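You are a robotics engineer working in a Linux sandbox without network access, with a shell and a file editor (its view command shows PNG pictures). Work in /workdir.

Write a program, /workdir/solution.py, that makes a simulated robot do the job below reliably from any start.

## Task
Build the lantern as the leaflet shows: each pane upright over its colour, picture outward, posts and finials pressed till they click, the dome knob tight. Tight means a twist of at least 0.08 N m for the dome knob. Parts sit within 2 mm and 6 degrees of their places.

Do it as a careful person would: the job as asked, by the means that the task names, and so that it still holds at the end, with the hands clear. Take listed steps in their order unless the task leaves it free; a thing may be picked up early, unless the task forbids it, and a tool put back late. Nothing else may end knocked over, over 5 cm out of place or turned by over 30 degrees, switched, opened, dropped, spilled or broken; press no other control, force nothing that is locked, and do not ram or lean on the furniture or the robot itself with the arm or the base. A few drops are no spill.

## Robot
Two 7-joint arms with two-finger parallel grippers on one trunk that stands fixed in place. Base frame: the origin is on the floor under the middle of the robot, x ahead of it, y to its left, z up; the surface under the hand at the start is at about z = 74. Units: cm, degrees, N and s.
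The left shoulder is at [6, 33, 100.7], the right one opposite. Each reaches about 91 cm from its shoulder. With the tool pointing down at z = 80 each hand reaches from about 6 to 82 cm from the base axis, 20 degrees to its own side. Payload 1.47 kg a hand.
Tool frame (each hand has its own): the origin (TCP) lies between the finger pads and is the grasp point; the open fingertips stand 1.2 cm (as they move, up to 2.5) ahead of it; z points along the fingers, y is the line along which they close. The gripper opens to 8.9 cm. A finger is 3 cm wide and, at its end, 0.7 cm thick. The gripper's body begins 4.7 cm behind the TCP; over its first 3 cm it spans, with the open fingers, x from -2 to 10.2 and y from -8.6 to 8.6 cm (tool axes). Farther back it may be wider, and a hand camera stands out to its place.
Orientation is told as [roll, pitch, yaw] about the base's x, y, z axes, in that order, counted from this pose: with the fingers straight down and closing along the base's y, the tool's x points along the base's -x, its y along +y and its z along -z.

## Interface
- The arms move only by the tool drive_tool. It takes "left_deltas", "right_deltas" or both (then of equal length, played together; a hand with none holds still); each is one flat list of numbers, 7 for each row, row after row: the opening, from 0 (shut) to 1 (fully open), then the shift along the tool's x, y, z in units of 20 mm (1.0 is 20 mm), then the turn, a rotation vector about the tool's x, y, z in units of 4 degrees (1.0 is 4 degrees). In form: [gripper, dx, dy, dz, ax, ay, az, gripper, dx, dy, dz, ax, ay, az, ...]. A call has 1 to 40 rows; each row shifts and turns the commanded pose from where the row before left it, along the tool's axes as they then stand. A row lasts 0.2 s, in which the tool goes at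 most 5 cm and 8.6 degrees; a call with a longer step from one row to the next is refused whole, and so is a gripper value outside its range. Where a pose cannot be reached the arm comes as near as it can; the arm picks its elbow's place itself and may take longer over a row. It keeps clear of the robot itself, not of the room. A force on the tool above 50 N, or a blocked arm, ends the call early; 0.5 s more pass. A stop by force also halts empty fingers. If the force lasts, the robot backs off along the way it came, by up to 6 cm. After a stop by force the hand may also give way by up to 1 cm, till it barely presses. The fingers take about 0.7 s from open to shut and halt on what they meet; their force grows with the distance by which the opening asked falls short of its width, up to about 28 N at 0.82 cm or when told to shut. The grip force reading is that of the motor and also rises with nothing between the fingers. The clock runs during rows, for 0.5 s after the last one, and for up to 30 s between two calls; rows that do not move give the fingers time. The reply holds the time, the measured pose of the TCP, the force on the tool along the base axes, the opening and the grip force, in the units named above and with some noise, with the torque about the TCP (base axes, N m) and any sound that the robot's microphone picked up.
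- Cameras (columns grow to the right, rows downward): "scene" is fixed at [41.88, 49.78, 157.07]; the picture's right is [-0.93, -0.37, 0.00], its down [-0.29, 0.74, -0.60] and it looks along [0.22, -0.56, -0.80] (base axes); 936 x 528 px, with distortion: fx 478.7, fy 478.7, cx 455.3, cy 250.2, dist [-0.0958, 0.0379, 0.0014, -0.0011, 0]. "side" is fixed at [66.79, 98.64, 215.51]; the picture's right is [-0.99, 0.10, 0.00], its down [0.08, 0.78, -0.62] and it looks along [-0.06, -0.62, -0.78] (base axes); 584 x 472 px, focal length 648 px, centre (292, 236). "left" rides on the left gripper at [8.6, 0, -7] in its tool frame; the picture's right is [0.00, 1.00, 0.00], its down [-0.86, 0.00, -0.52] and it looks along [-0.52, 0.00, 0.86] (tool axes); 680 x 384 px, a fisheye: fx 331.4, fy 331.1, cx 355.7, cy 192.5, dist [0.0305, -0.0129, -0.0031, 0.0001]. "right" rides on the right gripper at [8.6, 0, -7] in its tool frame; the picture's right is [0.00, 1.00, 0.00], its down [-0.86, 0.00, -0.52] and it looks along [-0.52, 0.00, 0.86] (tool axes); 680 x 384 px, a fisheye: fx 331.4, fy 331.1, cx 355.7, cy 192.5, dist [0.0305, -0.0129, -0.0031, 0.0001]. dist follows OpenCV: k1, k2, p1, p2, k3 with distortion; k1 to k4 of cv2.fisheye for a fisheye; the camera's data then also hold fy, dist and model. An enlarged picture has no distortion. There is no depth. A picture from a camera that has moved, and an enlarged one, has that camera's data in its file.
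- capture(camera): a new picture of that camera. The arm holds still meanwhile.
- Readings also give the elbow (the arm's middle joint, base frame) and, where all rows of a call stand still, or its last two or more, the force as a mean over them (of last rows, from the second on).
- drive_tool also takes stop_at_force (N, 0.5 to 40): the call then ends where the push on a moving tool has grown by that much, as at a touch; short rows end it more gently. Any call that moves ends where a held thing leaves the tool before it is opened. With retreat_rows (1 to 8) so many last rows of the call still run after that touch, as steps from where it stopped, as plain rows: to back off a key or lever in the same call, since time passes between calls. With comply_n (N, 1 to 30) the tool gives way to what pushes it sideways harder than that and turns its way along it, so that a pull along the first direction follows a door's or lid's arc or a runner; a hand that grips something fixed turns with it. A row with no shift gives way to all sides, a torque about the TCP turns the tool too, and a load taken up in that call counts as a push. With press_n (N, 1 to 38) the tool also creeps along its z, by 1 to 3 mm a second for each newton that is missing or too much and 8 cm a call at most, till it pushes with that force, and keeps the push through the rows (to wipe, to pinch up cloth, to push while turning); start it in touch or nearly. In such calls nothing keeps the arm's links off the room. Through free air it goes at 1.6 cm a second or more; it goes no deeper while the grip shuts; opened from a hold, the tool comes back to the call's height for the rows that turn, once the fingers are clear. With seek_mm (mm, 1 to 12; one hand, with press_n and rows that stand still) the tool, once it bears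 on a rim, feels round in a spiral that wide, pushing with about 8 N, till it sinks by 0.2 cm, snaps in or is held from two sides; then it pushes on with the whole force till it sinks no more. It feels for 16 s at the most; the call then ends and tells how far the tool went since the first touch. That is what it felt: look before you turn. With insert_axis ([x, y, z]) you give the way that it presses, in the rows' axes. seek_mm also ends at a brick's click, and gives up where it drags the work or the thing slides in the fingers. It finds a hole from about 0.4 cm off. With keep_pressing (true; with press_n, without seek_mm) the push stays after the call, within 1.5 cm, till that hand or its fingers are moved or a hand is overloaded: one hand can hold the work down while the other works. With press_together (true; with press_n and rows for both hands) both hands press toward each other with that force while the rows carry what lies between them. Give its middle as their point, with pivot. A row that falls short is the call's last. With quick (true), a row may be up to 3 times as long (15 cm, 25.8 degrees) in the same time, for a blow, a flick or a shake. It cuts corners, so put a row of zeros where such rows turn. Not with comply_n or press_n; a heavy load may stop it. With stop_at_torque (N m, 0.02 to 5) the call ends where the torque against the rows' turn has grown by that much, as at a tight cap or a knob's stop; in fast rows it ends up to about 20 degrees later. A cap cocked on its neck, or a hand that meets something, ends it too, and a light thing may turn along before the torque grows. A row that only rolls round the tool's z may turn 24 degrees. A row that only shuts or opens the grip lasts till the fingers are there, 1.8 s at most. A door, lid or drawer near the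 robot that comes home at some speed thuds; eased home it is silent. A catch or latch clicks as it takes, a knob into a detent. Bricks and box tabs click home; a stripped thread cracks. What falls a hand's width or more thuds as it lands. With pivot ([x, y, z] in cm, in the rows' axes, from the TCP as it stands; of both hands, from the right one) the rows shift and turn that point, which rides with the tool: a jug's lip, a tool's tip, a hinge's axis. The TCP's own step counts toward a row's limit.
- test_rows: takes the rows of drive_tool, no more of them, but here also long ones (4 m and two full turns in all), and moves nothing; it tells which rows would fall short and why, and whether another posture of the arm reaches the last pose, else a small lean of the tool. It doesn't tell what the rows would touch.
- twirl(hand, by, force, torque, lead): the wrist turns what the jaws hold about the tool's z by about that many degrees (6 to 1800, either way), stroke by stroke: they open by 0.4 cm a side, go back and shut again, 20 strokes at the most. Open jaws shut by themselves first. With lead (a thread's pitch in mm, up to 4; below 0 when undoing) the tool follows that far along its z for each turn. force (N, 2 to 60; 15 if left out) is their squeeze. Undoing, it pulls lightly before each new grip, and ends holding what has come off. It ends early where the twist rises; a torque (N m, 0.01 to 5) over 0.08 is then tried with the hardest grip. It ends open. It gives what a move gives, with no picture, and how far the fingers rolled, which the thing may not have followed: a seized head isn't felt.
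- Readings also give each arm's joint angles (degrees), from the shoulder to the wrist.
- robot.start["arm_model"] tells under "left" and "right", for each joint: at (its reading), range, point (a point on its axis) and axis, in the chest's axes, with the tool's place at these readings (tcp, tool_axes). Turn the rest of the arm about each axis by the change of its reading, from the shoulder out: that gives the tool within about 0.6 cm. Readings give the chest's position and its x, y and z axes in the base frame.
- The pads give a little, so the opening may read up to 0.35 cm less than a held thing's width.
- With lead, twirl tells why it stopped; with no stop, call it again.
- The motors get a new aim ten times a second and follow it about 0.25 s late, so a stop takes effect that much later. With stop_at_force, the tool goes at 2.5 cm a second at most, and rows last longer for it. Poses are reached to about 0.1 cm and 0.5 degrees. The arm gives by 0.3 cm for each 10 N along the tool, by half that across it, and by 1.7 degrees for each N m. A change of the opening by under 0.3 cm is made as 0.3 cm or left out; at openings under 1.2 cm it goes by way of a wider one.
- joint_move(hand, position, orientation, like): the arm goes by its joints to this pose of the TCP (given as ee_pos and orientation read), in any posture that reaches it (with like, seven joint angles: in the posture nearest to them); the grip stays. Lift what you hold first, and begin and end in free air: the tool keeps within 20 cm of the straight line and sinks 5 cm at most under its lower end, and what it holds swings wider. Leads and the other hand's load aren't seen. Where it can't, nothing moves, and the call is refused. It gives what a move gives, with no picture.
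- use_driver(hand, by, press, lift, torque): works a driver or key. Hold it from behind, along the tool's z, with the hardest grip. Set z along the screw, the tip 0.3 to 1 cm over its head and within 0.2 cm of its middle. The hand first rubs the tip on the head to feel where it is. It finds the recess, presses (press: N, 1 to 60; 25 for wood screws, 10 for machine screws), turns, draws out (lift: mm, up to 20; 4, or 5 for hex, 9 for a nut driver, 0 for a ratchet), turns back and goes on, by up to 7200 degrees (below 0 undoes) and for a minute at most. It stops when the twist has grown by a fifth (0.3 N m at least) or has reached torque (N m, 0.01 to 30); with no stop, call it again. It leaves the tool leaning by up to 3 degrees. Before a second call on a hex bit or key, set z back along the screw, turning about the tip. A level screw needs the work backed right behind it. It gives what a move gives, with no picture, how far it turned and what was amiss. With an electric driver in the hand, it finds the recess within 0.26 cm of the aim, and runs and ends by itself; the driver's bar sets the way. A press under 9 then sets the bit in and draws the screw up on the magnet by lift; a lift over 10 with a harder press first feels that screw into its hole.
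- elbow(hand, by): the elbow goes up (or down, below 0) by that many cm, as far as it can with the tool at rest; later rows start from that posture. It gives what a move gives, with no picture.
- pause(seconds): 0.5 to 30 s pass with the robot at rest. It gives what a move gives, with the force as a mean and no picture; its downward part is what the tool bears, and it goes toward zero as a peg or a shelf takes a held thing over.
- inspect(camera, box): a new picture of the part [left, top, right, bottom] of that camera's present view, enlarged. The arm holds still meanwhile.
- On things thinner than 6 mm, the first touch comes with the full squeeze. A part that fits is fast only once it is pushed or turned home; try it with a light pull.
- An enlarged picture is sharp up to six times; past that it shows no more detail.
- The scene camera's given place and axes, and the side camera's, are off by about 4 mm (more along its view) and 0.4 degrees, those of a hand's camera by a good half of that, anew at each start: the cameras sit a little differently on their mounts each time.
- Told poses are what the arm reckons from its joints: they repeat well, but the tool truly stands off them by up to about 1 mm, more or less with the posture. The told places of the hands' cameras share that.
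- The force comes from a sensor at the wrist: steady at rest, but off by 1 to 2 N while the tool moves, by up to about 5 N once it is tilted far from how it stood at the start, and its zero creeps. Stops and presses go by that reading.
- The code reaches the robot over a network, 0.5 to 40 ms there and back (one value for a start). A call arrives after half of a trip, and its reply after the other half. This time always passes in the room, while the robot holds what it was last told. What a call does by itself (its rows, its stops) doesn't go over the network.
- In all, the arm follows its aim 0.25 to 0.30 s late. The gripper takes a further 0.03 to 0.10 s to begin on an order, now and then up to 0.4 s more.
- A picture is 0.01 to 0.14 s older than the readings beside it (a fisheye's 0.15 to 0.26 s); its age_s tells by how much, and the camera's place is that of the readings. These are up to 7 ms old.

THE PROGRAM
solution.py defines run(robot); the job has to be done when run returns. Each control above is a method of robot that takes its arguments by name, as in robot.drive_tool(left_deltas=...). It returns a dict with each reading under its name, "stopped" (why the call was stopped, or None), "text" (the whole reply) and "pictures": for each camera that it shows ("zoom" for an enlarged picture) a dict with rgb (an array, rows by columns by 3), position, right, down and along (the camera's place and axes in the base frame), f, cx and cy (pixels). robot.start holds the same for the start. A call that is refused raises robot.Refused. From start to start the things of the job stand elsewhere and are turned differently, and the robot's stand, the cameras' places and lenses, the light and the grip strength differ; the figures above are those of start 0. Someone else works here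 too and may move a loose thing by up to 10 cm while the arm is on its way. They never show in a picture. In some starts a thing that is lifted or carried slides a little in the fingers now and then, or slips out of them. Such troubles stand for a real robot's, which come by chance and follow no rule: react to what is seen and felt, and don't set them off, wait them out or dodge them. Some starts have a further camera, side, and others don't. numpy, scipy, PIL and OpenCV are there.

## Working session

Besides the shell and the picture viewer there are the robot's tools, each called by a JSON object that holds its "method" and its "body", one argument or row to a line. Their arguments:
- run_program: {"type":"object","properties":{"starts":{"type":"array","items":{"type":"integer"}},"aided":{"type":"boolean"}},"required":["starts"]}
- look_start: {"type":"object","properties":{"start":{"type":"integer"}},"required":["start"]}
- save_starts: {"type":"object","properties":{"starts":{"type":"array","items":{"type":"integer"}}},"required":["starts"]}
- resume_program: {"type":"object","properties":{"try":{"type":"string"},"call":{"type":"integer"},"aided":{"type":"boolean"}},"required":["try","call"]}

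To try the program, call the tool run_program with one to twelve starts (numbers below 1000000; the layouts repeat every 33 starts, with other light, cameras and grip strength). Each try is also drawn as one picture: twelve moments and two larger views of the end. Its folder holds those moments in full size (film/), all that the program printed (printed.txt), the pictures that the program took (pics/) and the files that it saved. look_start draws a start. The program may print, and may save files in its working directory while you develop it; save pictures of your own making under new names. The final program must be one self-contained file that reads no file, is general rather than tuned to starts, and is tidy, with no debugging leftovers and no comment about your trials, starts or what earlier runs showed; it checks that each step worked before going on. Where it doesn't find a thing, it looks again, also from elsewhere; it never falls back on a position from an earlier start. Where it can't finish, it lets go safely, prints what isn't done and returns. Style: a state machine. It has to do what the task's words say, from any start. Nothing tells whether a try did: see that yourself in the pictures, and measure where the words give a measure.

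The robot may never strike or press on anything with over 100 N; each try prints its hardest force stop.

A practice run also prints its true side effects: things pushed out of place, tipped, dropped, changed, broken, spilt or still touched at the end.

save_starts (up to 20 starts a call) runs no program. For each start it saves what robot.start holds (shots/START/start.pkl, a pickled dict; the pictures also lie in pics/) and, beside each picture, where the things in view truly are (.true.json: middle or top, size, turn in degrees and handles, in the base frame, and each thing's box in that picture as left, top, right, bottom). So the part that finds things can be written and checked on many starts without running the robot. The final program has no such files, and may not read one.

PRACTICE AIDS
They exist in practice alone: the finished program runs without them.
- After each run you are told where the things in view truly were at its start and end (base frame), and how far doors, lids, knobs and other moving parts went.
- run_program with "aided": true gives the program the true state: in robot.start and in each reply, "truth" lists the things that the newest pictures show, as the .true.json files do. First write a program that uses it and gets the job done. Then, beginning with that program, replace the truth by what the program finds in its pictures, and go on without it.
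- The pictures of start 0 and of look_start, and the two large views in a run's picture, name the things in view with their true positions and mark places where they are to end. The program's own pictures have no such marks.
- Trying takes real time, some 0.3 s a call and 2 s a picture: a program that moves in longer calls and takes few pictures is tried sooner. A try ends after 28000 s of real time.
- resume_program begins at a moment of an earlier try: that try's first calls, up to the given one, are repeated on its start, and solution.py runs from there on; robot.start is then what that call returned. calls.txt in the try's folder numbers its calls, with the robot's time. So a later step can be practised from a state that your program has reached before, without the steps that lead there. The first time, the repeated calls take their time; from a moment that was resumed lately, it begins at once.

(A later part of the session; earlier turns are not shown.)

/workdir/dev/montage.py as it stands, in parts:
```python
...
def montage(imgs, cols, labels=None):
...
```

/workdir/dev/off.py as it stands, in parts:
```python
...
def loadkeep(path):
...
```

```bash
cd /workdir; ls; ls dev dev/src dev/exp; cat dev/src/00_head.py; cat dev/src/10_arm.py
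```

```text
dev
pics
runs
shots
solution.py
start0
view
dev:
build.py
calib2.pkl
core.py
exp
lib0.py
montage.py
off.py
pic.py
src
truth.py

dev/exp:
calib.py
dbg.py
gather.py
geom.py
phys1.py
phys2.py
phys3.py
phys4.py
phys5.py

dev/src:
00_head.py
10_arm.py
20_view.py
"""Builds the festival lantern as its leaflet shows.

The job is a state machine (see Builder.run): survey the table, set the tea light, press in the
posts, slide in the panes, put on the roof, press on the finials, screw on the knob, check, park.
Every part is found by fitting a model of it to pictures of the hand cameras, is looked at again
just before it is gripped, is measured in the fingers before it is joined, and is checked after.
Units are cm, degrees and N. A pose is a 4 x 4 matrix in the robot's base frame.
"""
import itertools

import cv2
import numpy as np
from scipy.optimize import least_squares
from scipy.spatial.transform import Rotation

X, Y, Z = np.eye(3)


class Trouble(Exception):
    """A step did not go as planned; the state machine looks again and retries."""


class Slipped(Trouble):
    """The fingers have lost the part that they held."""


# ---------------------------------------------------------------------------------------------
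# Geometry
# ---------------------------------------------------------------------------------------------

def unit(v):
    v = np.asarray(v, float)
    return v / (np.linalg.norm(v, axis=-1, keepdims=True) + 1e-12)


def norm(v):
    return float(np.linalg.norm(v))


def spin(vector):
    """Rotation matrix of a rotation vector in degrees."""
    return cv2.Rodrigues(np.radians(np.asarray(vector, float)))[0]


def spin_of(matrix):
    """Rotation vector, in degrees, of a rotation matrix."""
    return Rotation.from_matrix(matrix).as_rotvec(degrees=True)


def angle(a, b):
    return float(np.degrees(np.arctan2(norm(np.cross(a, b)), np.dot(a, b))))


def arc(a, b):
    """Rotation vector of the shortest turn from direction a to direction b."""
    return unit(np.cross(a, b)) * angle(a, b)


def heading(v):
    return float(np.degrees(np.arctan2(v[1], v[0])))


def level(degrees):
    """The horizontal unit vector with this heading."""
    return np.array([np.cos(np.radians(degrees)), np.sin(np.radians(degrees)), 0.0])


def wrap(degrees, period=360.0):
    return (degrees + period / 2) % period - period / 2


def frame(rotation=np.eye(3), position=(0, 0, 0)):
    pose = np.eye(4)
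    pose[:3, :3], pose[:3, 3] = rotation, position
    return pose


def axes(y, z):
    """Rotation with this z axis and with its y axis as near y as can be."""
    z = unit(z)
    x = unit(np.cross(y, z))
    return np.column_stack([x, np.cross(z, x), z])


def about(axis):
    """Some rotation whose z axis is this one."""
    return axes(Y if abs(unit(axis)[1]) < 0.8 else X, axis)


def inv(pose):
    return frame(pose[:3, :3].T, -pose[:3, :3].T @ pose[:3, 3])


def apply(pose, points):
    return np.asarray(points, float) @ pose[:3, :3].T + pose[:3, 3]


def moved(pose, shift):
    return frame(pose[:3, :3], pose[:3, 3] + shift)


def nudged(pose, change):
    """The pose shifted by change[:3] and turned by change[3:], both in its own axes."""
    return pose @ frame(spin(change[3:]), change[:3])


def flat(v):
    return np.array([v[0], v[1], 0.0])


def gap(a, b):
    """Horizontal distance between two poses."""
    return norm(a[:2, 3] - b[:2, 3])

def box(low, high):
    """A box is the matrix that takes the cube from -1 to 1 onto it; a pose times a box is a box."""
    low, high = np.array(low, float), np.array(high, float)
    return frame(np.diag(np.abs(high - low) / 2), (low + high) / 2)


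def column(half_x, half_y, bottom, top):
    return box((-half_x, -half_y, bottom), (half_x, half_y, top))


def grown(boxes, margin):
    sizes = np.linalg.norm(boxes[:, :3, :3], axis=1, keepdims=True)
    boxes = boxes.copy()
    boxes[:, :3, :3] *= np.maximum(sizes + margin, 0.01) / sizes
    return boxes


def clearance(first, second):
    """The least gap between two sets of boxes, by their separating axes; 0 or less on overlap."""
    a, b = first[:, None, :3], second[None, :, :3]
    a, b = np.broadcast_arrays(a, b)
    between = a[..., 3] - b[..., 3]
    near = (np.linalg.norm(between, axis=-1) - 3.0
            < np.linalg.norm(a[..., :3], axis=(2, 3)) + np.linalg.norm(b[..., :3], axis=(2, 3)))
    a, b = a[near][..., :3].swapaxes(1, 2), b[near][..., :3].swapaxes(1, 2)
    crossed = np.cross(a[:, :, None], b[:, None]).reshape(-1, 9, 3)
    directions = unit(np.concatenate([a, b, crossed], 1))
    extent = np.abs(directions @ np.concatenate([a, b], 1).swapaxes(1, 2)).sum(-1)
    gaps = np.abs(directions @ between[near][..., None])[..., 0] - extent
    return float(gaps.max(-1).min(initial=3.0))


def hidden(eye, points, boxes):
    """Which of the points have a box between them and the eye."""
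    into = np.linalg.inv(boxes)
    start = (into[:, :3, :3] @ eye + into[:, :3, 3])[:, None]
    way = (points - eye) @ into[:, :3, :3].swapaxes(1, 2) + 1e-9
    one, other = (-1 - start) / way, (1 - start) / way
    enter, leave = np.minimum(one, other).max(-1), np.maximum(one, other).min(-1)
    return ((enter < leave) & (enter < 1) & (leave > 0)).any(0)



# ---------------------------------------------------------------------------------------------
# The arms
# ---------------------------------------------------------------------------------------------

TOOL_DOWN = np.diag([-1.0, 1.0, -1.0])
FULL_OPENING = 8.9
LENS = frame(np.column_stack([Y, [-0.8558, 0, -0.5173], [-0.5173, 0, 0.8558]]), (8.57, 0, -7.1))


class Chain:
    """Kinematics of one arm, from the model that the robot gives."""

    def __init__(self, model, chest):
        self.at = np.array(model["at"])
        self.range = np.array(model["range"])
        self.points = apply(chest, model["point"])
        self.axes = unit(np.array(model["axis"]) @ chest[:3, :3].T)
        tool = np.array(model["tool_axes"]).T
        self.tool = chest @ frame(axes(tool[:, 1], tool[:, 2]), model["tcp"])
        shoulder, elbow, wrist = self.points[[0, 3, 5]]
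        self.shoulder = shoulder
        self.roll_sense = np.sign(self.axes[6] @ self.tool[:3, 2])
        self.length = norm(elbow - shoulder) + norm(wrist - elbow)
        local = apply(inv(self.tool), wrist)
        self.wrist_back, self.wrist_aside = -local[2], norm(local[:2])

    def forward(self, joints):
        """The tool's pose, and a point and the direction of every joint's axis."""
        pose, points, directions = np.eye(4), [], []
        for point, axis, change in zip(self.points, self.axes, joints - self.at):
            points.append(apply(pose, point))
            directions.append(pose[:3, :3] @ axis)
            rotation = spin(axis * change)
            pose = pose @ frame(rotation, point - rotation @ point)
        return pose @ self.tool, np.array(points), np.array(directions)

    def solve(self, goal, joints):
        """The joint angles next to the given ones that reach the goal, or None."""
        for _ in range(25):
            pose, points, directions = self.forward(joints)
            error = np.r_[(goal[:3, 3] - pose[:3, 3]) / 25,
                          np.radians(spin_of(goal[:3, :3] @ pose[:3, :3].T))]
            if norm(error) < 0.004:
                return joints
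            jacobian = np.vstack([np.cross(directions, pose[:3, 3] - points).T / 25, directions.T])
            step = jacobian.T @ np.linalg.solve(jacobian @ jacobian.T + 0.002 * np.eye(6), error)
            joints = joints + np.degrees(step) / max(1.0, np.abs(step).max() / 0.3)
        return None

    def slack(self, pose):
        """How many cm the arm has to spare in length with the tool at this pose."""
        back = pose[:3, 3] - self.wrist_back * pose[:3, 2] - self.shoulder
        along = back @ pose[:3, 2]
        across = norm(back - along * pose[:3, 2]) - self.wrist_aside
        return self.length - float(np.hypot(along, across))


def blend(start, goal, extra_roll=0.0, shift=4.0, turn=7.5):
    """Poses from start to goal in even steps: a straight line, the shortest tilt, and a roll."""
    tilt = arc(start[:3, 2], goal[:3, 2])
    roll = spin_of((spin(tilt) @ start[:3, :3]).T @ goal[:3, :3])[2] + extra_roll
    way = goal[:3, 3] - start[:3, 3]
    count = max(1, int(np.ceil(max(norm(way) / shift, np.hypot(norm(tilt), roll) / turn) - 1e-6)))
    return [frame(spin(tilt * k) @ start[:3, :3] @ spin(Z * roll * k), start[:3, 3] + way * k)
            for k in np.arange(1, count + 1) / count]


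class Link:
    """The calls to the robot, with the newest readings and a count of the clicks heard."""

    def __init__(self, robot):
        self.robot = robot
        self.readings = dict(robot.start)
        self.clicks = 0

    def call(self, name, **arguments):
        try:
            reply = getattr(self.robot, name)(**arguments)
        except self.robot.Refused as refusal:
            raise Trouble(f"{name} was refused: {refusal}") from None
        if "t" in reply:
            self.readings = reply
        self.clicks += any(sound in str(reply.get("heard")) for sound in ("snap", "click"))
        return reply


class Hand:
    """One arm with its gripper and camera, and the part that it holds."""

    def __init__(self, link, name):
        self.link, self.name = link, name
        self.side = 1 if name == "left" else -1
        start = link.readings
        chest = frame(np.array(start["chest axes"]).T, start["chest position"])
        self.chain = Chain(link.robot.start["arm_model"][name], chest)
        self.camera = link.call("capture", camera=name)["pictures"][name]
        self.mount = np.eye(4)
        self.opening = self.width
        self.part, self.hold = None, None

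    def reading(self, key):
        return self.link.readings[f"{self.name}_{key}"]

    @property
    def pose(self):
        turn = Rotation.from_euler("xyz", self.reading("orientation"), degrees=True).as_matrix()
        return frame(turn @ TOOL_DOWN, self.reading("ee_pos"))

    @property
    def joints(self):
        return np.array(self.reading("joint angles"))

    @property
    def width(self):
        return self.reading("finger_gap")

    @property
    def force(self):
        return np.array(self.link.readings.get(f"{self.name}_mean force", self.reading("force")))

    def rows(self, poses):
        """The argument of drive_tool or test_rows that leads through these poses."""
        values = []
        for before, after in zip(poses, poses[1:]):
            step = inv(before) @ after
            values += [min(self.opening / FULL_OPENING, 1.0), *(step[:3, 3] / 2),
                       *(spin_of(step[:3, :3]) / 4)]
        return {f"{self.name}_deltas": [round(float(value), 6) for value in values]}

    def drive(self, poses, rest=2, **options):
        """Goes through the poses and rests for some rows. Tells why it stopped early, if it did."""
        poses = [self.pose, *poses]
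        poses += poses[-1:] * rest
        for first in range(0, len(poses) - 1, 40):
            reply = self.link.call("drive_tool", **self.rows(poses[first:first + 41]), **options)
            if self.part:
                self.part.pose = self.pose @ self.hold
                if self.width < self.part.shape.width / 2:
                    raise Slipped(f"the {self.part.shape.name} slipped out of the fingers")
            if reply["stopped"]:
                return reply["stopped"]
        return None

    def shift(self, way, step=2.0, **options):
        return self.drive(blend(self.pose, moved(self.pose, way), shift=step), **options)

    def grip(self, opening):
        self.opening = opening
        self.drive([], rest=4)

    def follow(self, poses):
        """The joint angles along the poses as far as they can be foreseen, or None."""
        found = [self.joints]
        for pose in poses:
            found.append(self.chain.solve(pose, found[-1]))
            if found[-1] is None:
                return None
        return np.array(found[1:])

    def settle(self, goal, tolerance=0.04):
        """Corrects the last small error of a move in free air."""
        for _ in range(4):
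            error = inv(goal) @ self.pose
            if norm(error[:3, 3]) < tolerance and norm(spin_of(error[:3, :3])) < 7 * tolerance:
                return
            self.drive(blend(self.pose, goal, shift=1.0))
        if norm(goal[:3, 3] - self.pose[:3, 3]) > tolerance + 0.2:
            raise Trouble(f"the {self.name} hand falls short of its goal")
```

```bash
cd /workdir; cat dev/src/20_view.py; cat dev/build.py; cat dev/off.py; cat dev/exp/dbg.py; cat dev/exp/gather.py; cat dev/truth.py
```

```text
# ---------------------------------------------------------------------------------------------
# Pictures
# ---------------------------------------------------------------------------------------------

class View:
    """A picture with its camera. The pose of a hand's camera is corrected by the hand's mount."""

    def __init__(self, picture, hand=None):
        self.data, self.hand = picture, hand
        self.rgb = picture["rgb"]
        self.told = frame(axes(picture["down"], picture["along"]), picture["position"])
        self.tool = hand.pose if hand else None
        self.maps = {}

    @property
    def pose(self):
        return self.tool @ LENS @ self.hand.mount if self.hand else self.told

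    @property
    def eye(self):
        return self.pose[:3, 3]

    def pixels(self, points, pose=None):
        return lens_pixels(self.data, apply(inv(self.pose if pose is None else pose), points))

    def inside(self, pixels, margin=0.0):
        height, width = self.rgb.shape[:2]
        return ((pixels[..., 0] >= margin) & (pixels[..., 0] <= width - 1 - margin)
                & (pixels[..., 1] >= margin) & (pixels[..., 1] <= height - 1 - margin))


def lens_pixels(camera, points):
    """Pixel coordinates of points that are given in the camera's own axes."""
    x, y, z = np.moveaxis(points, -1, 0)
    if camera.get("model") == "fisheye":
        radius = np.hypot(x, y) + 1e-9
        theta = np.arctan2(radius, z)
        bent = theta * np.polyval([*camera["dist"][::-1], 1.0], theta ** 2)
        bent = np.where(theta < 1.3, bent, 9.0)
        x, y = x * bent / radius, y * bent / radius
    else:
        x, y = x / np.maximum(z, 1e-3), y / np.maximum(z, 1e-3)
        if "dist" in camera:
            k1, k2, p1, p2, k3 = camera["dist"]
            r2 = np.minimum(x * x + y * y, 2.0)
            scale = 1 + k1 * r2 + k2 * r2 ** 2 + k3 * r2 ** 3
            x, y = (x * scale + 2 * p1 * x * y + p2 * (r2 + 2 * x * x),
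                    y * scale + p1 * (r2 + 2 * y * y) + 2 * p2 * x * y)
    return np.stack([camera["cx"] + camera["f"] * x,
                     camera["cy"] + camera.get("fy", camera["f"]) * y], -1)


def sample(image, pixels):
    """The image's values at these pixel coordinates."""
    grid = np.clip(pixels, -9999, 9999).astype(np.float32)
    shape = grid.shape[:-1]
    if grid.ndim != 3:
        grid = grid.reshape(1, -1, 2)
    values = cv2.remap(image, grid, None, cv2.INTER_LINEAR, borderMode=cv2.BORDER_REPLICATE)
    return values.reshape(shape + image.shape[2:])


def snap(hand):
    return View(hand.link.call("capture", camera=hand.name)["pictures"][hand.name], hand)


def zoom(hand, points, margin=1.0):
    """An enlarged picture by the hand's camera of the points and so many cm around them."""
    camera = hand.camera
    local = apply(inv(hand.pose @ LENS @ hand.mount), np.reshape(points, (-1, 3)))
    pixels = lens_pixels(camera, local)
    pad = margin * camera["f"] / np.linalg.norm(local, axis=1).min()
    height, width = camera["rgb"].shape[:2]
    low = np.clip(pixels.min(0) - pad, 0, [width - 40, height - 40])
    high = np.clip(pixels.max(0) + pad, low + 40, [width, height])
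    reply = hand.link.call("inspect", camera=hand.name, box=[int(v) for v in (*low, *high)])
    return View(reply["pictures"]["zoom"], hand)

"""python3 dev/build.py [experiment.py]: joins dev/src/*.py (and an experiment) into solution.py"""
import glob, sys
text=''.join(open(f).read() for f in sorted(glob.glob('/workdir/dev/src/*.py')))
open('/workdir/dev/core.py','w').write(text)
for extra in sys.argv[1:]:
    text+='\n\n'+open(extra).read()
open('/workdir/solution.py','w').write(text.rstrip()+'\n')
compile(text,'solution.py','exec')
"""offline helpers"""
import sys,pickle,json,glob,time; sys.path.insert(0,'/workdir/dev')
from core import *
from montage import montage
np.set_printoptions(precision=3,suppress=True,linewidth=200)
class FH:
    def __init__(s,name,pose,mount=None,opening=8.9): s.name=name; s.pose=pose; s.mount=np.eye(4) if mount is None else mount; s.opening=opening
    def reading(s,k): return s.opening
def loadkeep(path):
    d=pickle.load(open(path,'rb')); hands={}; out=[]
    for v in d['views']:
        if v['hand']:
            h=hands.setdefault(v['hand'],FH(v['hand'],v['tool'],v['mount'])); h.pose=v['tool']; h.opening=v.get('opening',8.9)
            w=View(v['data'],h)
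        else: w=View(v['data'])
        w.joints=v.get('joints'); out.append(w)
    return out,d
def overlay(v,pts,col=(0,255,255),im=None,pose=None,r=1):
    im=v.rgb[:,:,::-1].copy() if im is None else im
    for u in v.pixels(pts,pose):
        if abs(u).max()<5000: cv2.circle(im,(int(round(u[0]*16)),int(round(u[1]*16))),int(16*r),col,-1,cv2.LINE_AA,4)
    return im

def orth(v,O,e1,e2,a,b,ppc,grid=0.5):
    A=np.arange(a[0],a[1],1/ppc)+0.5/ppc; B=np.arange(b[0],b[1],1/ppc)+0.5/ppc
    G=np.asarray(O,float)+A[None,:,None]*e1+B[:,None,None]*e2
    px=v.pixels(G); im=sample(v.rgb,px)[:,:,::-1].copy(); im[~v.inside(px)]=0
    for g in np.arange(np.ceil(a[0]/grid)*grid,a[1],grid): im[::3,min(im.shape[1]-1,int((g-a[0])*ppc))]=(255,255,0) if abs(g)>1e-6 else (255,0,255)
    for g in np.arange(np.ceil(b[0]/grid)*grid,b[1],grid): im[min(im.shape[0]-1,int((g-b[0])*ppc)),::3]=(255,255,0) if abs(g)>1e-6 else (255,0,255)
    return im
import pickle, os
np.set_printoptions(precision=3,suppress=True,linewidth=200)
def keep(name,views,**extra):
    os.makedirs('keep',exist_ok=True)
    pickle.dump({'views':[dict(data=v.data,tool=v.tool,hand=v.hand.name if v.hand else None,mount=v.hand.mount if v.hand else None,opening=getattr(v,'width',None),tag=getattr(v,'tag',None)) for v in views],**extra},open(f'keep/{name}.pkl','wb'))
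def to(h,goal,rest=3):
    poses=blend(h.pose,goal); f=h.follow(poses[2::3]+poses[-1:])
    if f is not None and abs(f[-1,6])>185: poses=blend(h.pose,goal,-360.0*np.sign(f[-1,6])*h.chain.roll_sense)
    r=h.drive(poses,rest=rest)
    e=inv(goal)@h.pose
    if r or norm(e[:3,3])>0.25 or norm(spin_of(e[:3,:3]))>1.0: print('  !!',h.name,r,e[:3,3],spin_of(e[:3,:3]),h.joints)
def down(yaw,p,tilt=(0,0,0)):
    return frame(spin(tilt)@spin(Z*yaw)@TOOL_DOWN,p)
def looking_(target,dist,R):
    T=frame(R); c=T@LENS
    return moved(T,np.asarray(target,float)-c[:3,2]*dist-c[:3,3])
def cam_at(p,R): return frame(R,np.array(p,float)-R@LENS[:3,3])
def run(robot):
    link=Link(robot); L,R=Hand(link,'left'),Hand(link,'right')
    T={t['name']:t for t in robot.start['truth']}
    b=np.array(T['green pane']['centre'])+[11.2,-16.3,0] if 'green pane' in T else np.array(T['blue pane']['centre'])+[-4.8,-16.3,0]; b[2]=76.8
    views=[]
    def add(v,tag):
        v.tag=tag; v.width=v.hand.width if v.hand else None; views.append(v)
    def park(h): to(h,down(30*h.side,(36,46*h.side,104)))
    for k in ('scene','side'):
        if k in robot.start['pictures']: add(View(robot.start['pictures'][k]),k)
    L.opening=R.opening=0
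    corners=b+np.array([[-6.2,-6.2,0],[6.2,6.2,0],[-6.2,6.2,0],[6.2,-6.2,0]])
    park(L)
    for h,shots in ((R,((0,-8,(27,-24,117)),(180,-28,(52,-24,118)),(180,-28,(52,-2,118)))),(L,((0,-8,(27,2,117)),(0,-8,(27,26,117)),(180,-28,(52,22,118))))):
        for yaw,pitch,p in shots:
            to(h,cam_at(p,down(yaw,(0,0,0),(0,pitch,0))[:3,:3]),4); add(snap(h),'wide')
        for yaw,tilt,d in ((180,(0,-30,0),25),(90*h.side,(0,-15,0),27),(0,(0,0,0),27),(-90*h.side,(0,-15,0),27)):
            g=looking_(b,d,down(yaw,(0,0,0),tilt)[:3,:3]); to(h,g,4); add(zoom(h,corners,0.5),'calib')
        if h is R:
            c=np.array([b[0]+10,b[1]-18.9,76.3]); ends=[c,c+Z*10]
            tilt=(0,-20 if b[0]>56 else 0,0)
            g=down(180,c+Z*9.5,tilt); h.opening=3.0
            to(h,moved(g,Z*14)); to(h,moved(g,Z*6),4); add(zoom(h,ends,2),'post_hover')
            to(h,g); h.grip(0); h.shift(Z*13,rest=4); add(zoom(h,[e+Z*13 for e in ends],2),'post_held')
            to(h,moved(g,(b+[4.7,4.7,11])-c)); to(h,moved(g,(b+[4.7,4.7,2.5])-c),4); add(zoom(h,[*corners,apply(h.pose,[0,0,0])],1),'post_over'); add(snap(h),'post_over_wide')
            to(h,moved(g,Z*13)); to(h,moved(g,Z*1.5)); h.settle(moved(g,Z*1.5)); h.shift(-Z*1.5,0.2,stop_at_force=5); h.grip(3.0); h.shift(Z*14)
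        else:
            c=np.array([b[0]-11.1,b[1]+16.3,75.4]); ends=[c+[0,s*4.25,z] for s in(-1,1) for z in(0,9.9)]
            h.opening=2.0; g=down(90,c+Z*9.2)
            to(h,moved(g,[-9,0,13])); to(h,moved(g,[-9,0,8]),4); add(zoom(h,ends,1),'pane_look')
            to(h,moved(g,Z*5.5),4); add(zoom(h,ends,1),'pane_hover')
            to(h,g); h.grip(0); h.shift(Z*12,rest=4); add(zoom(h,[e+Z*12 for e in ends],1),'pane_held'); add(snap(h),'pane_held_wide')
            h.shift(-Z*12,0.5,stop_at_force=5); h.grip(2.0); h.shift(Z*14)
        h.opening=0; park(h)
    keep('gather',views,base=b,truth=robot.start['truth'])
import json, glob
def truth(s):
    out={}
    for f in sorted(glob.glob(f'/workdir/shots/{s}/pics/*.true.json')):
        for t in json.load(open(f))['things']:
            out[(t['name'],tuple(t['centre']))]=t
    return sorted(out.values(),key=lambda t:(t['name'],t['centre'][1]))
```

View /workdir/start0/pics/000_scene.png

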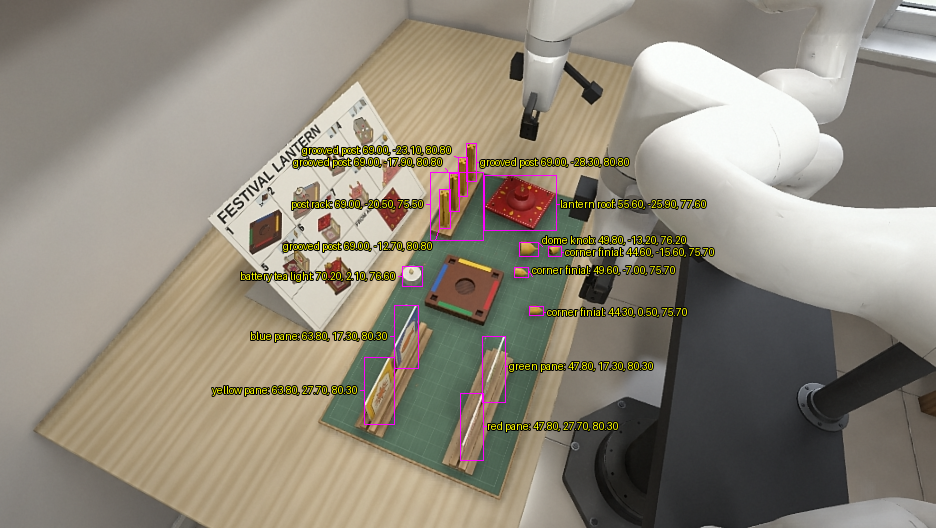

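```bash
cd /workdir; ls runs; ls runs/019_start103 runs/019_start103/keep; cat dev/montage.py; cat > /tmp/a.py <<'E'
import sys; sys.path.insert(0,'/workdir/dev')
from off import *
vs,d=loadkeep('runs/019_start103/keep/gather.pkl')
for v,m in zip(vs,d['views']): print(m['tag'],m['hand'],v.rgb.shape,v.eye,{k:v.data[k] for k in v.data if k not in('rgb','position','right','down','along')})
for t in d['truth']: print(t)
E
python3 /tmp/a.py
```

```text
003_start5
004_start5
005_start5
006_start5
007_start2
008_start2
009_start2
010_start2
011_start2
012_start2
013_start2
014_start2
015_start2
016_start2
017_start2
018_start2
019_start103
019_start118
019_start122
019_start125
019_start130
019_start131
runs/019_start103:
calls.txt
film
film.png
keep
pics
printed.txt
solution.py

runs/019_start103/keep:
gather.pkl
import sys, cv2, numpy as np
def montage(imgs, cols, labels=None):
    h=max(i.shape[0] for i in imgs); w=max(i.shape[1] for i in imgs)
    rows=(len(imgs)+cols-1)//cols
    out=np.zeros((rows*h,cols*w,3),np.uint8)
    for k,i in enumerate(imgs):
        r,c=divmod(k,cols)
        out[r*h:r*h+i.shape[0],c*w:c*w+i.shape[1]]=i
        if labels: cv2.putText(out,str(labels[k]),(c*w+4,r*h+18),0,0.6,(0,255,255),2)
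    return out
if __name__=='__main__':
    out=sys.argv[1]; cols=int(sys.argv[2]); sc=float(sys.argv[3])
    ims=[cv2.resize(cv2.imread(p),None,fx=sc,fy=sc,interpolation=cv2.INTER_AREA if sc<1 else cv2.INTER_CUBIC) for p in sys.argv[4:]]
    cv2.imwrite(out,montage(ims,cols,[p.split('/')[-1][:-4] for p in sys.argv[4:]]))
scene None (528, 936, 3) [ 39.63 -75.43 145.39] {'f': 489.5, 'cx': 455.3, 'cy': 250.2, 'fy': 489.5, 'dist': array([-0.096,  0.038,  0.001, -0.001,  0.   ]), 'model': 'radial', 'age_s': 0.091}
side None (472, 584, 3) [ 65.42  58.02 149.92] {'f': 531.4, 'cx': 292.0, 'cy': 236.0, 'age_s': 0.085}
wide right (384, 680, 3) [ 26.995 -24.055 117.035] {'f': 331.4, 'cx': 355.7, 'cy': 192.5, 'fy': 331.1, 'dist': array([ 0.03 , -0.013, -0.003,  0.   ]), 'model': 'fisheye', 'age_s': 0.221}
wide right (384, 680, 3) [ 51.964 -23.947 117.992] {'f': 331.4, 'cx': 355.7, 'cy': 192.5, 'fy': 331.1, 'dist': array([ 0.03 , -0.013, -0.003,  0.   ]), 'model': 'fisheye', 'age_s': 0.216}
wide right (384, 680, 3) [ 51.99   -2.012 118.034] {'f': 331.4, 'cx': 355.7, 'cy': 192.5, 'fy': 331.1, 'dist': array([ 0.03 , -0.013, -0.003,  0.   ]), 'model': 'fisheye', 'age_s': 0.236}
calib right (680, 680, 3) [ 54.526  -3.989 101.713] {'f': 1253.8, 'cx': 346.9, 'cy': 349.9, 'age_s': 0.211}
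calib right (680, 680, 3) [48.09  10.016 99.175] {'f': 1226.5, 'cx': 367.0, 'cy': 359.8, 'age_s': 0.211}
calib right (680, 680, 3) [39.998 -4.07  99.805] {'f': 1195.6, 'cx': 340.6, 'cy': 369.0, 'age_s': 0.23}
calib right (680, 680, 3) [ 48.149 -18.009  99.191] {'f': 1226.5, 'cx': 318.2, 'cy': 362.0, 'age_s': 0.236}
post_hover right (680, 680, 3) [ 72.56  -22.883  98.87 ] {'f': 1317.8, 'cx': 340.7, 'cy': 431.4, 'age_s': 0.223}
post_held right (680, 680, 3) [ 72.548 -22.907 105.895] {'f': 768.3, 'cx': 341.8, 'cy': 199.6, 'age_s': 0.238}
post_over right (680, 680, 3) [67.265  0.635 95.9  ] {'f': 773.8, 'cx': 138.8, 'cy': 270.5, 'age_s': 0.222}
post_over_wide right (384, 680, 3) [67.265  0.635 95.9  ] {'f': 331.4, 'cx': 355.7, 'cy': 192.5, 'fy': 331.1, 'dist': array([ 0.03 , -0.013, -0.003,  0.   ]), 'model': 'fisheye', 'age_s': 0.219}
wide left (384, 680, 3) [ 27.075   1.977 116.992] {'f': 331.4, 'cx': 355.7, 'cy': 192.5, 'fy': 331.1, 'dist': array([ 0.03 , -0.013, -0.003,  0.   ]), 'model': 'fisheye', 'age_s': 0.214}
wide left (384, 680, 3) [ 26.995  25.934 117.012] {'f': 331.4, 'cx': 355.7, 'cy': 192.5, 'fy': 331.1, 'dist': array([ 0.03 , -0.013, -0.003,  0.   ]), 'model': 'fisheye', 'age_s': 0.223}
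wide left (384, 680, 3) [ 52.126  22.017 117.932] {'f': 331.4, 'cx': 355.7, 'cy': 192.5, 'fy': 331.1, 'dist': array([ 0.03 , -0.013, -0.003,  0.   ]), 'model': 'fisheye', 'age_s': 0.228}
calib left (680, 680, 3) [ 54.635  -3.995 101.677] {'f': 1247.6, 'cx': 336.5, 'cy': 333.7, 'age_s': 0.226}
calib left (680, 680, 3) [ 48.067 -17.97   99.158] {'f': 1225.5, 'cx': 322.4, 'cy': 363.9, 'age_s': 0.215}
calib left (680, 680, 3) [40.002 -3.94  99.875] {'f': 1202.3, 'cx': 342.5, 'cy': 365.1, 'age_s': 0.215}
calib left (680, 680, 3) [48.052  9.958 99.153] {'f': 1225.5, 'cx': 362.9, 'cy': 359.8, 'age_s': 0.231}
pane_look left (680, 680, 3) [33.893  3.785 99.69 ] {'f': 893.2, 'cx': 788.0, 'cy': 444.8, 'age_s': 0.223}
pane_hover left (680, 680, 3) [42.922  3.651 97.16 ] {'f': 818.3, 'cx': 341.7, 'cy': 377.1, 'age_s': 0.231}
pane_held left (680, 680, 3) [ 42.805   3.733 103.685] {'f': 622.8, 'cx': 342.3, 'cy': 274.8, 'age_s': 0.212}
pane_held_wide left (384, 680, 3) [ 42.805   3.733 103.685] {'f': 331.4, 'cx': 355.7, 'cy': 192.5, 'fy': 331.1, 'dist': array([ 0.03 , -0.013, -0.003,  0.   ]), 'model': 'fisheye', 'age_s': 0.209}
{'name': 'battery tea light', 'centre': [63.4, -7.4, 76.6], 'size': [3.8, 3.8, 3.7], 'yaw': -178.0, 'tilt': 0, 'foot_top_z': [74.8, 78.5]}
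{'name': 'blue pane', 'centre': [58.8, 12.3, 80.3], 'size': [8.5, 0.3, 9.9], 'yaw': -90.0, 'tilt': 2, 'foot_top_z': [75.4, 85.3]}
{'name': 'green pane', 'centre': [42.8, 12.3, 80.3], 'size': [8.5, 0.3, 9.9], 'yaw': -90.0, 'tilt': 2, 'foot_top_z': [75.4, 85.3]}
{'name': 'yellow pane', 'centre': [58.8, 22.7, 80.3], 'size': [8.5, 0.3, 9.9], 'yaw': -90.0, 'tilt': 2, 'foot_top_z': [75.4, 85.3]}
{'name': 'red pane', 'centre': [42.8, 22.7, 80.3], 'size': [8.5, 0.3, 9.9], 'yaw': -90.0, 'tilt': 2, 'foot_top_z': [75.4, 85.3]}
{'name': 'lantern roof', 'centre': [52.0, -30.2, 77.6], 'size': [12.4, 12.4, 5.6], 'yaw': -90.0, 'tilt': 0, 'foot_top_z': [74.8, 80.4]}
{'name': 'grooved post', 'centre': [64.0, -17.7, 80.8], 'size': [1.6, 1.6, 10.9], 'yaw': -90.0, 'tilt': 0, 'foot_top_z': [75.4, 86.3]}
{'name': 'grooved post', 'centre': [64.0, -22.9, 80.8], 'size': [1.6, 1.6, 10.9], 'yaw': -90.0, 'tilt': 0, 'foot_top_z': [75.4, 86.3]}
{'name': 'grooved post', 'centre': [64.0, -28.1, 80.8], 'size': [1.6, 1.6, 10.9], 'yaw': -90.0, 'tilt': 0, 'foot_top_z': [75.4, 86.3]}
{'name': 'grooved post', 'centre': [64.0, -33.3, 80.8], 'size': [1.6, 1.6, 10.9], 'yaw': -90.0, 'tilt': 0, 'foot_top_z': [75.4, 86.3]}
{'name': 'corner finial', 'centre': [33.8, -15.0, 74.9], 'size': [1.8, 1.8, 2.8], 'yaw': 166.0, 'tilt': 90, 'foot_top_z': [73.8, 76.0]}
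{'name': 'corner finial', 'centre': [34.4, -39.5, 75.4], 'size': [1.8, 1.8, 2.8], 'yaw': -122.0, 'tilt': 0, 'foot_top_z': [74.0, 76.8]}
{'name': 'corner finial', 'centre': [40.8, -6.3, 75.7], 'size': [1.8, 1.8, 2.8], 'yaw': -42.0, 'tilt': 90, 'foot_top_z': [74.6, 76.8]}
{'name': 'corner finial', 'centre': [70.7, -38.8, 74.9], 'size': [1.8, 1.8, 2.8], 'yaw': -57.0, 'tilt': 90, 'foot_top_z': [73.8, 76.0]}
{'name': 'dome knob', 'centre': [40.3, -19.1, 76.2], 'size': [2.8, 2.8, 3.8], 'yaw': -87.0, 'tilt': 90, 'foot_top_z': [74.4, 77.9]}
{'name': 'front pane rack', 'centre': [43.0, 17.5, 75.9], 'size': [21.6, 5.2, 2.2], 'yaw': -90.0, 'tilt': 0, 'foot_top_z': [74.8, 77.0]}
```

```bash
cd /workdir; cat > /tmp/a.py <<'E'
import sys; sys.path.insert(0,'/workdir/dev')
from off import *
vs,d=loadkeep('runs/019_start103/keep/gather.pkl')
w=[v.rgb[:,:,::-1] for v,m in zip(vs,d['views']) if m['tag']=='wide']
cv2.imwrite('view/a.png',montage(w,2))
w=[cv2.resize(v.rgb[:,:,::-1],None,fx=0.55,fy=0.55,interpolation=cv2.INTER_AREA) for v,m in zip(vs,d['views']) if m['hand'] and m['tag'] not in('wide','post_over_wide','pane_held_wide')]
cv2.imwrite('view/b.png',montage(w,5))
E
sed -i 's/s.name=name; s.pose=pose;/s.name=name; s.side=1 if name=="left" else -1; s.pose=pose;/' dev/off.py; python3 /tmp/a.py
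```

```text
(no output)
```

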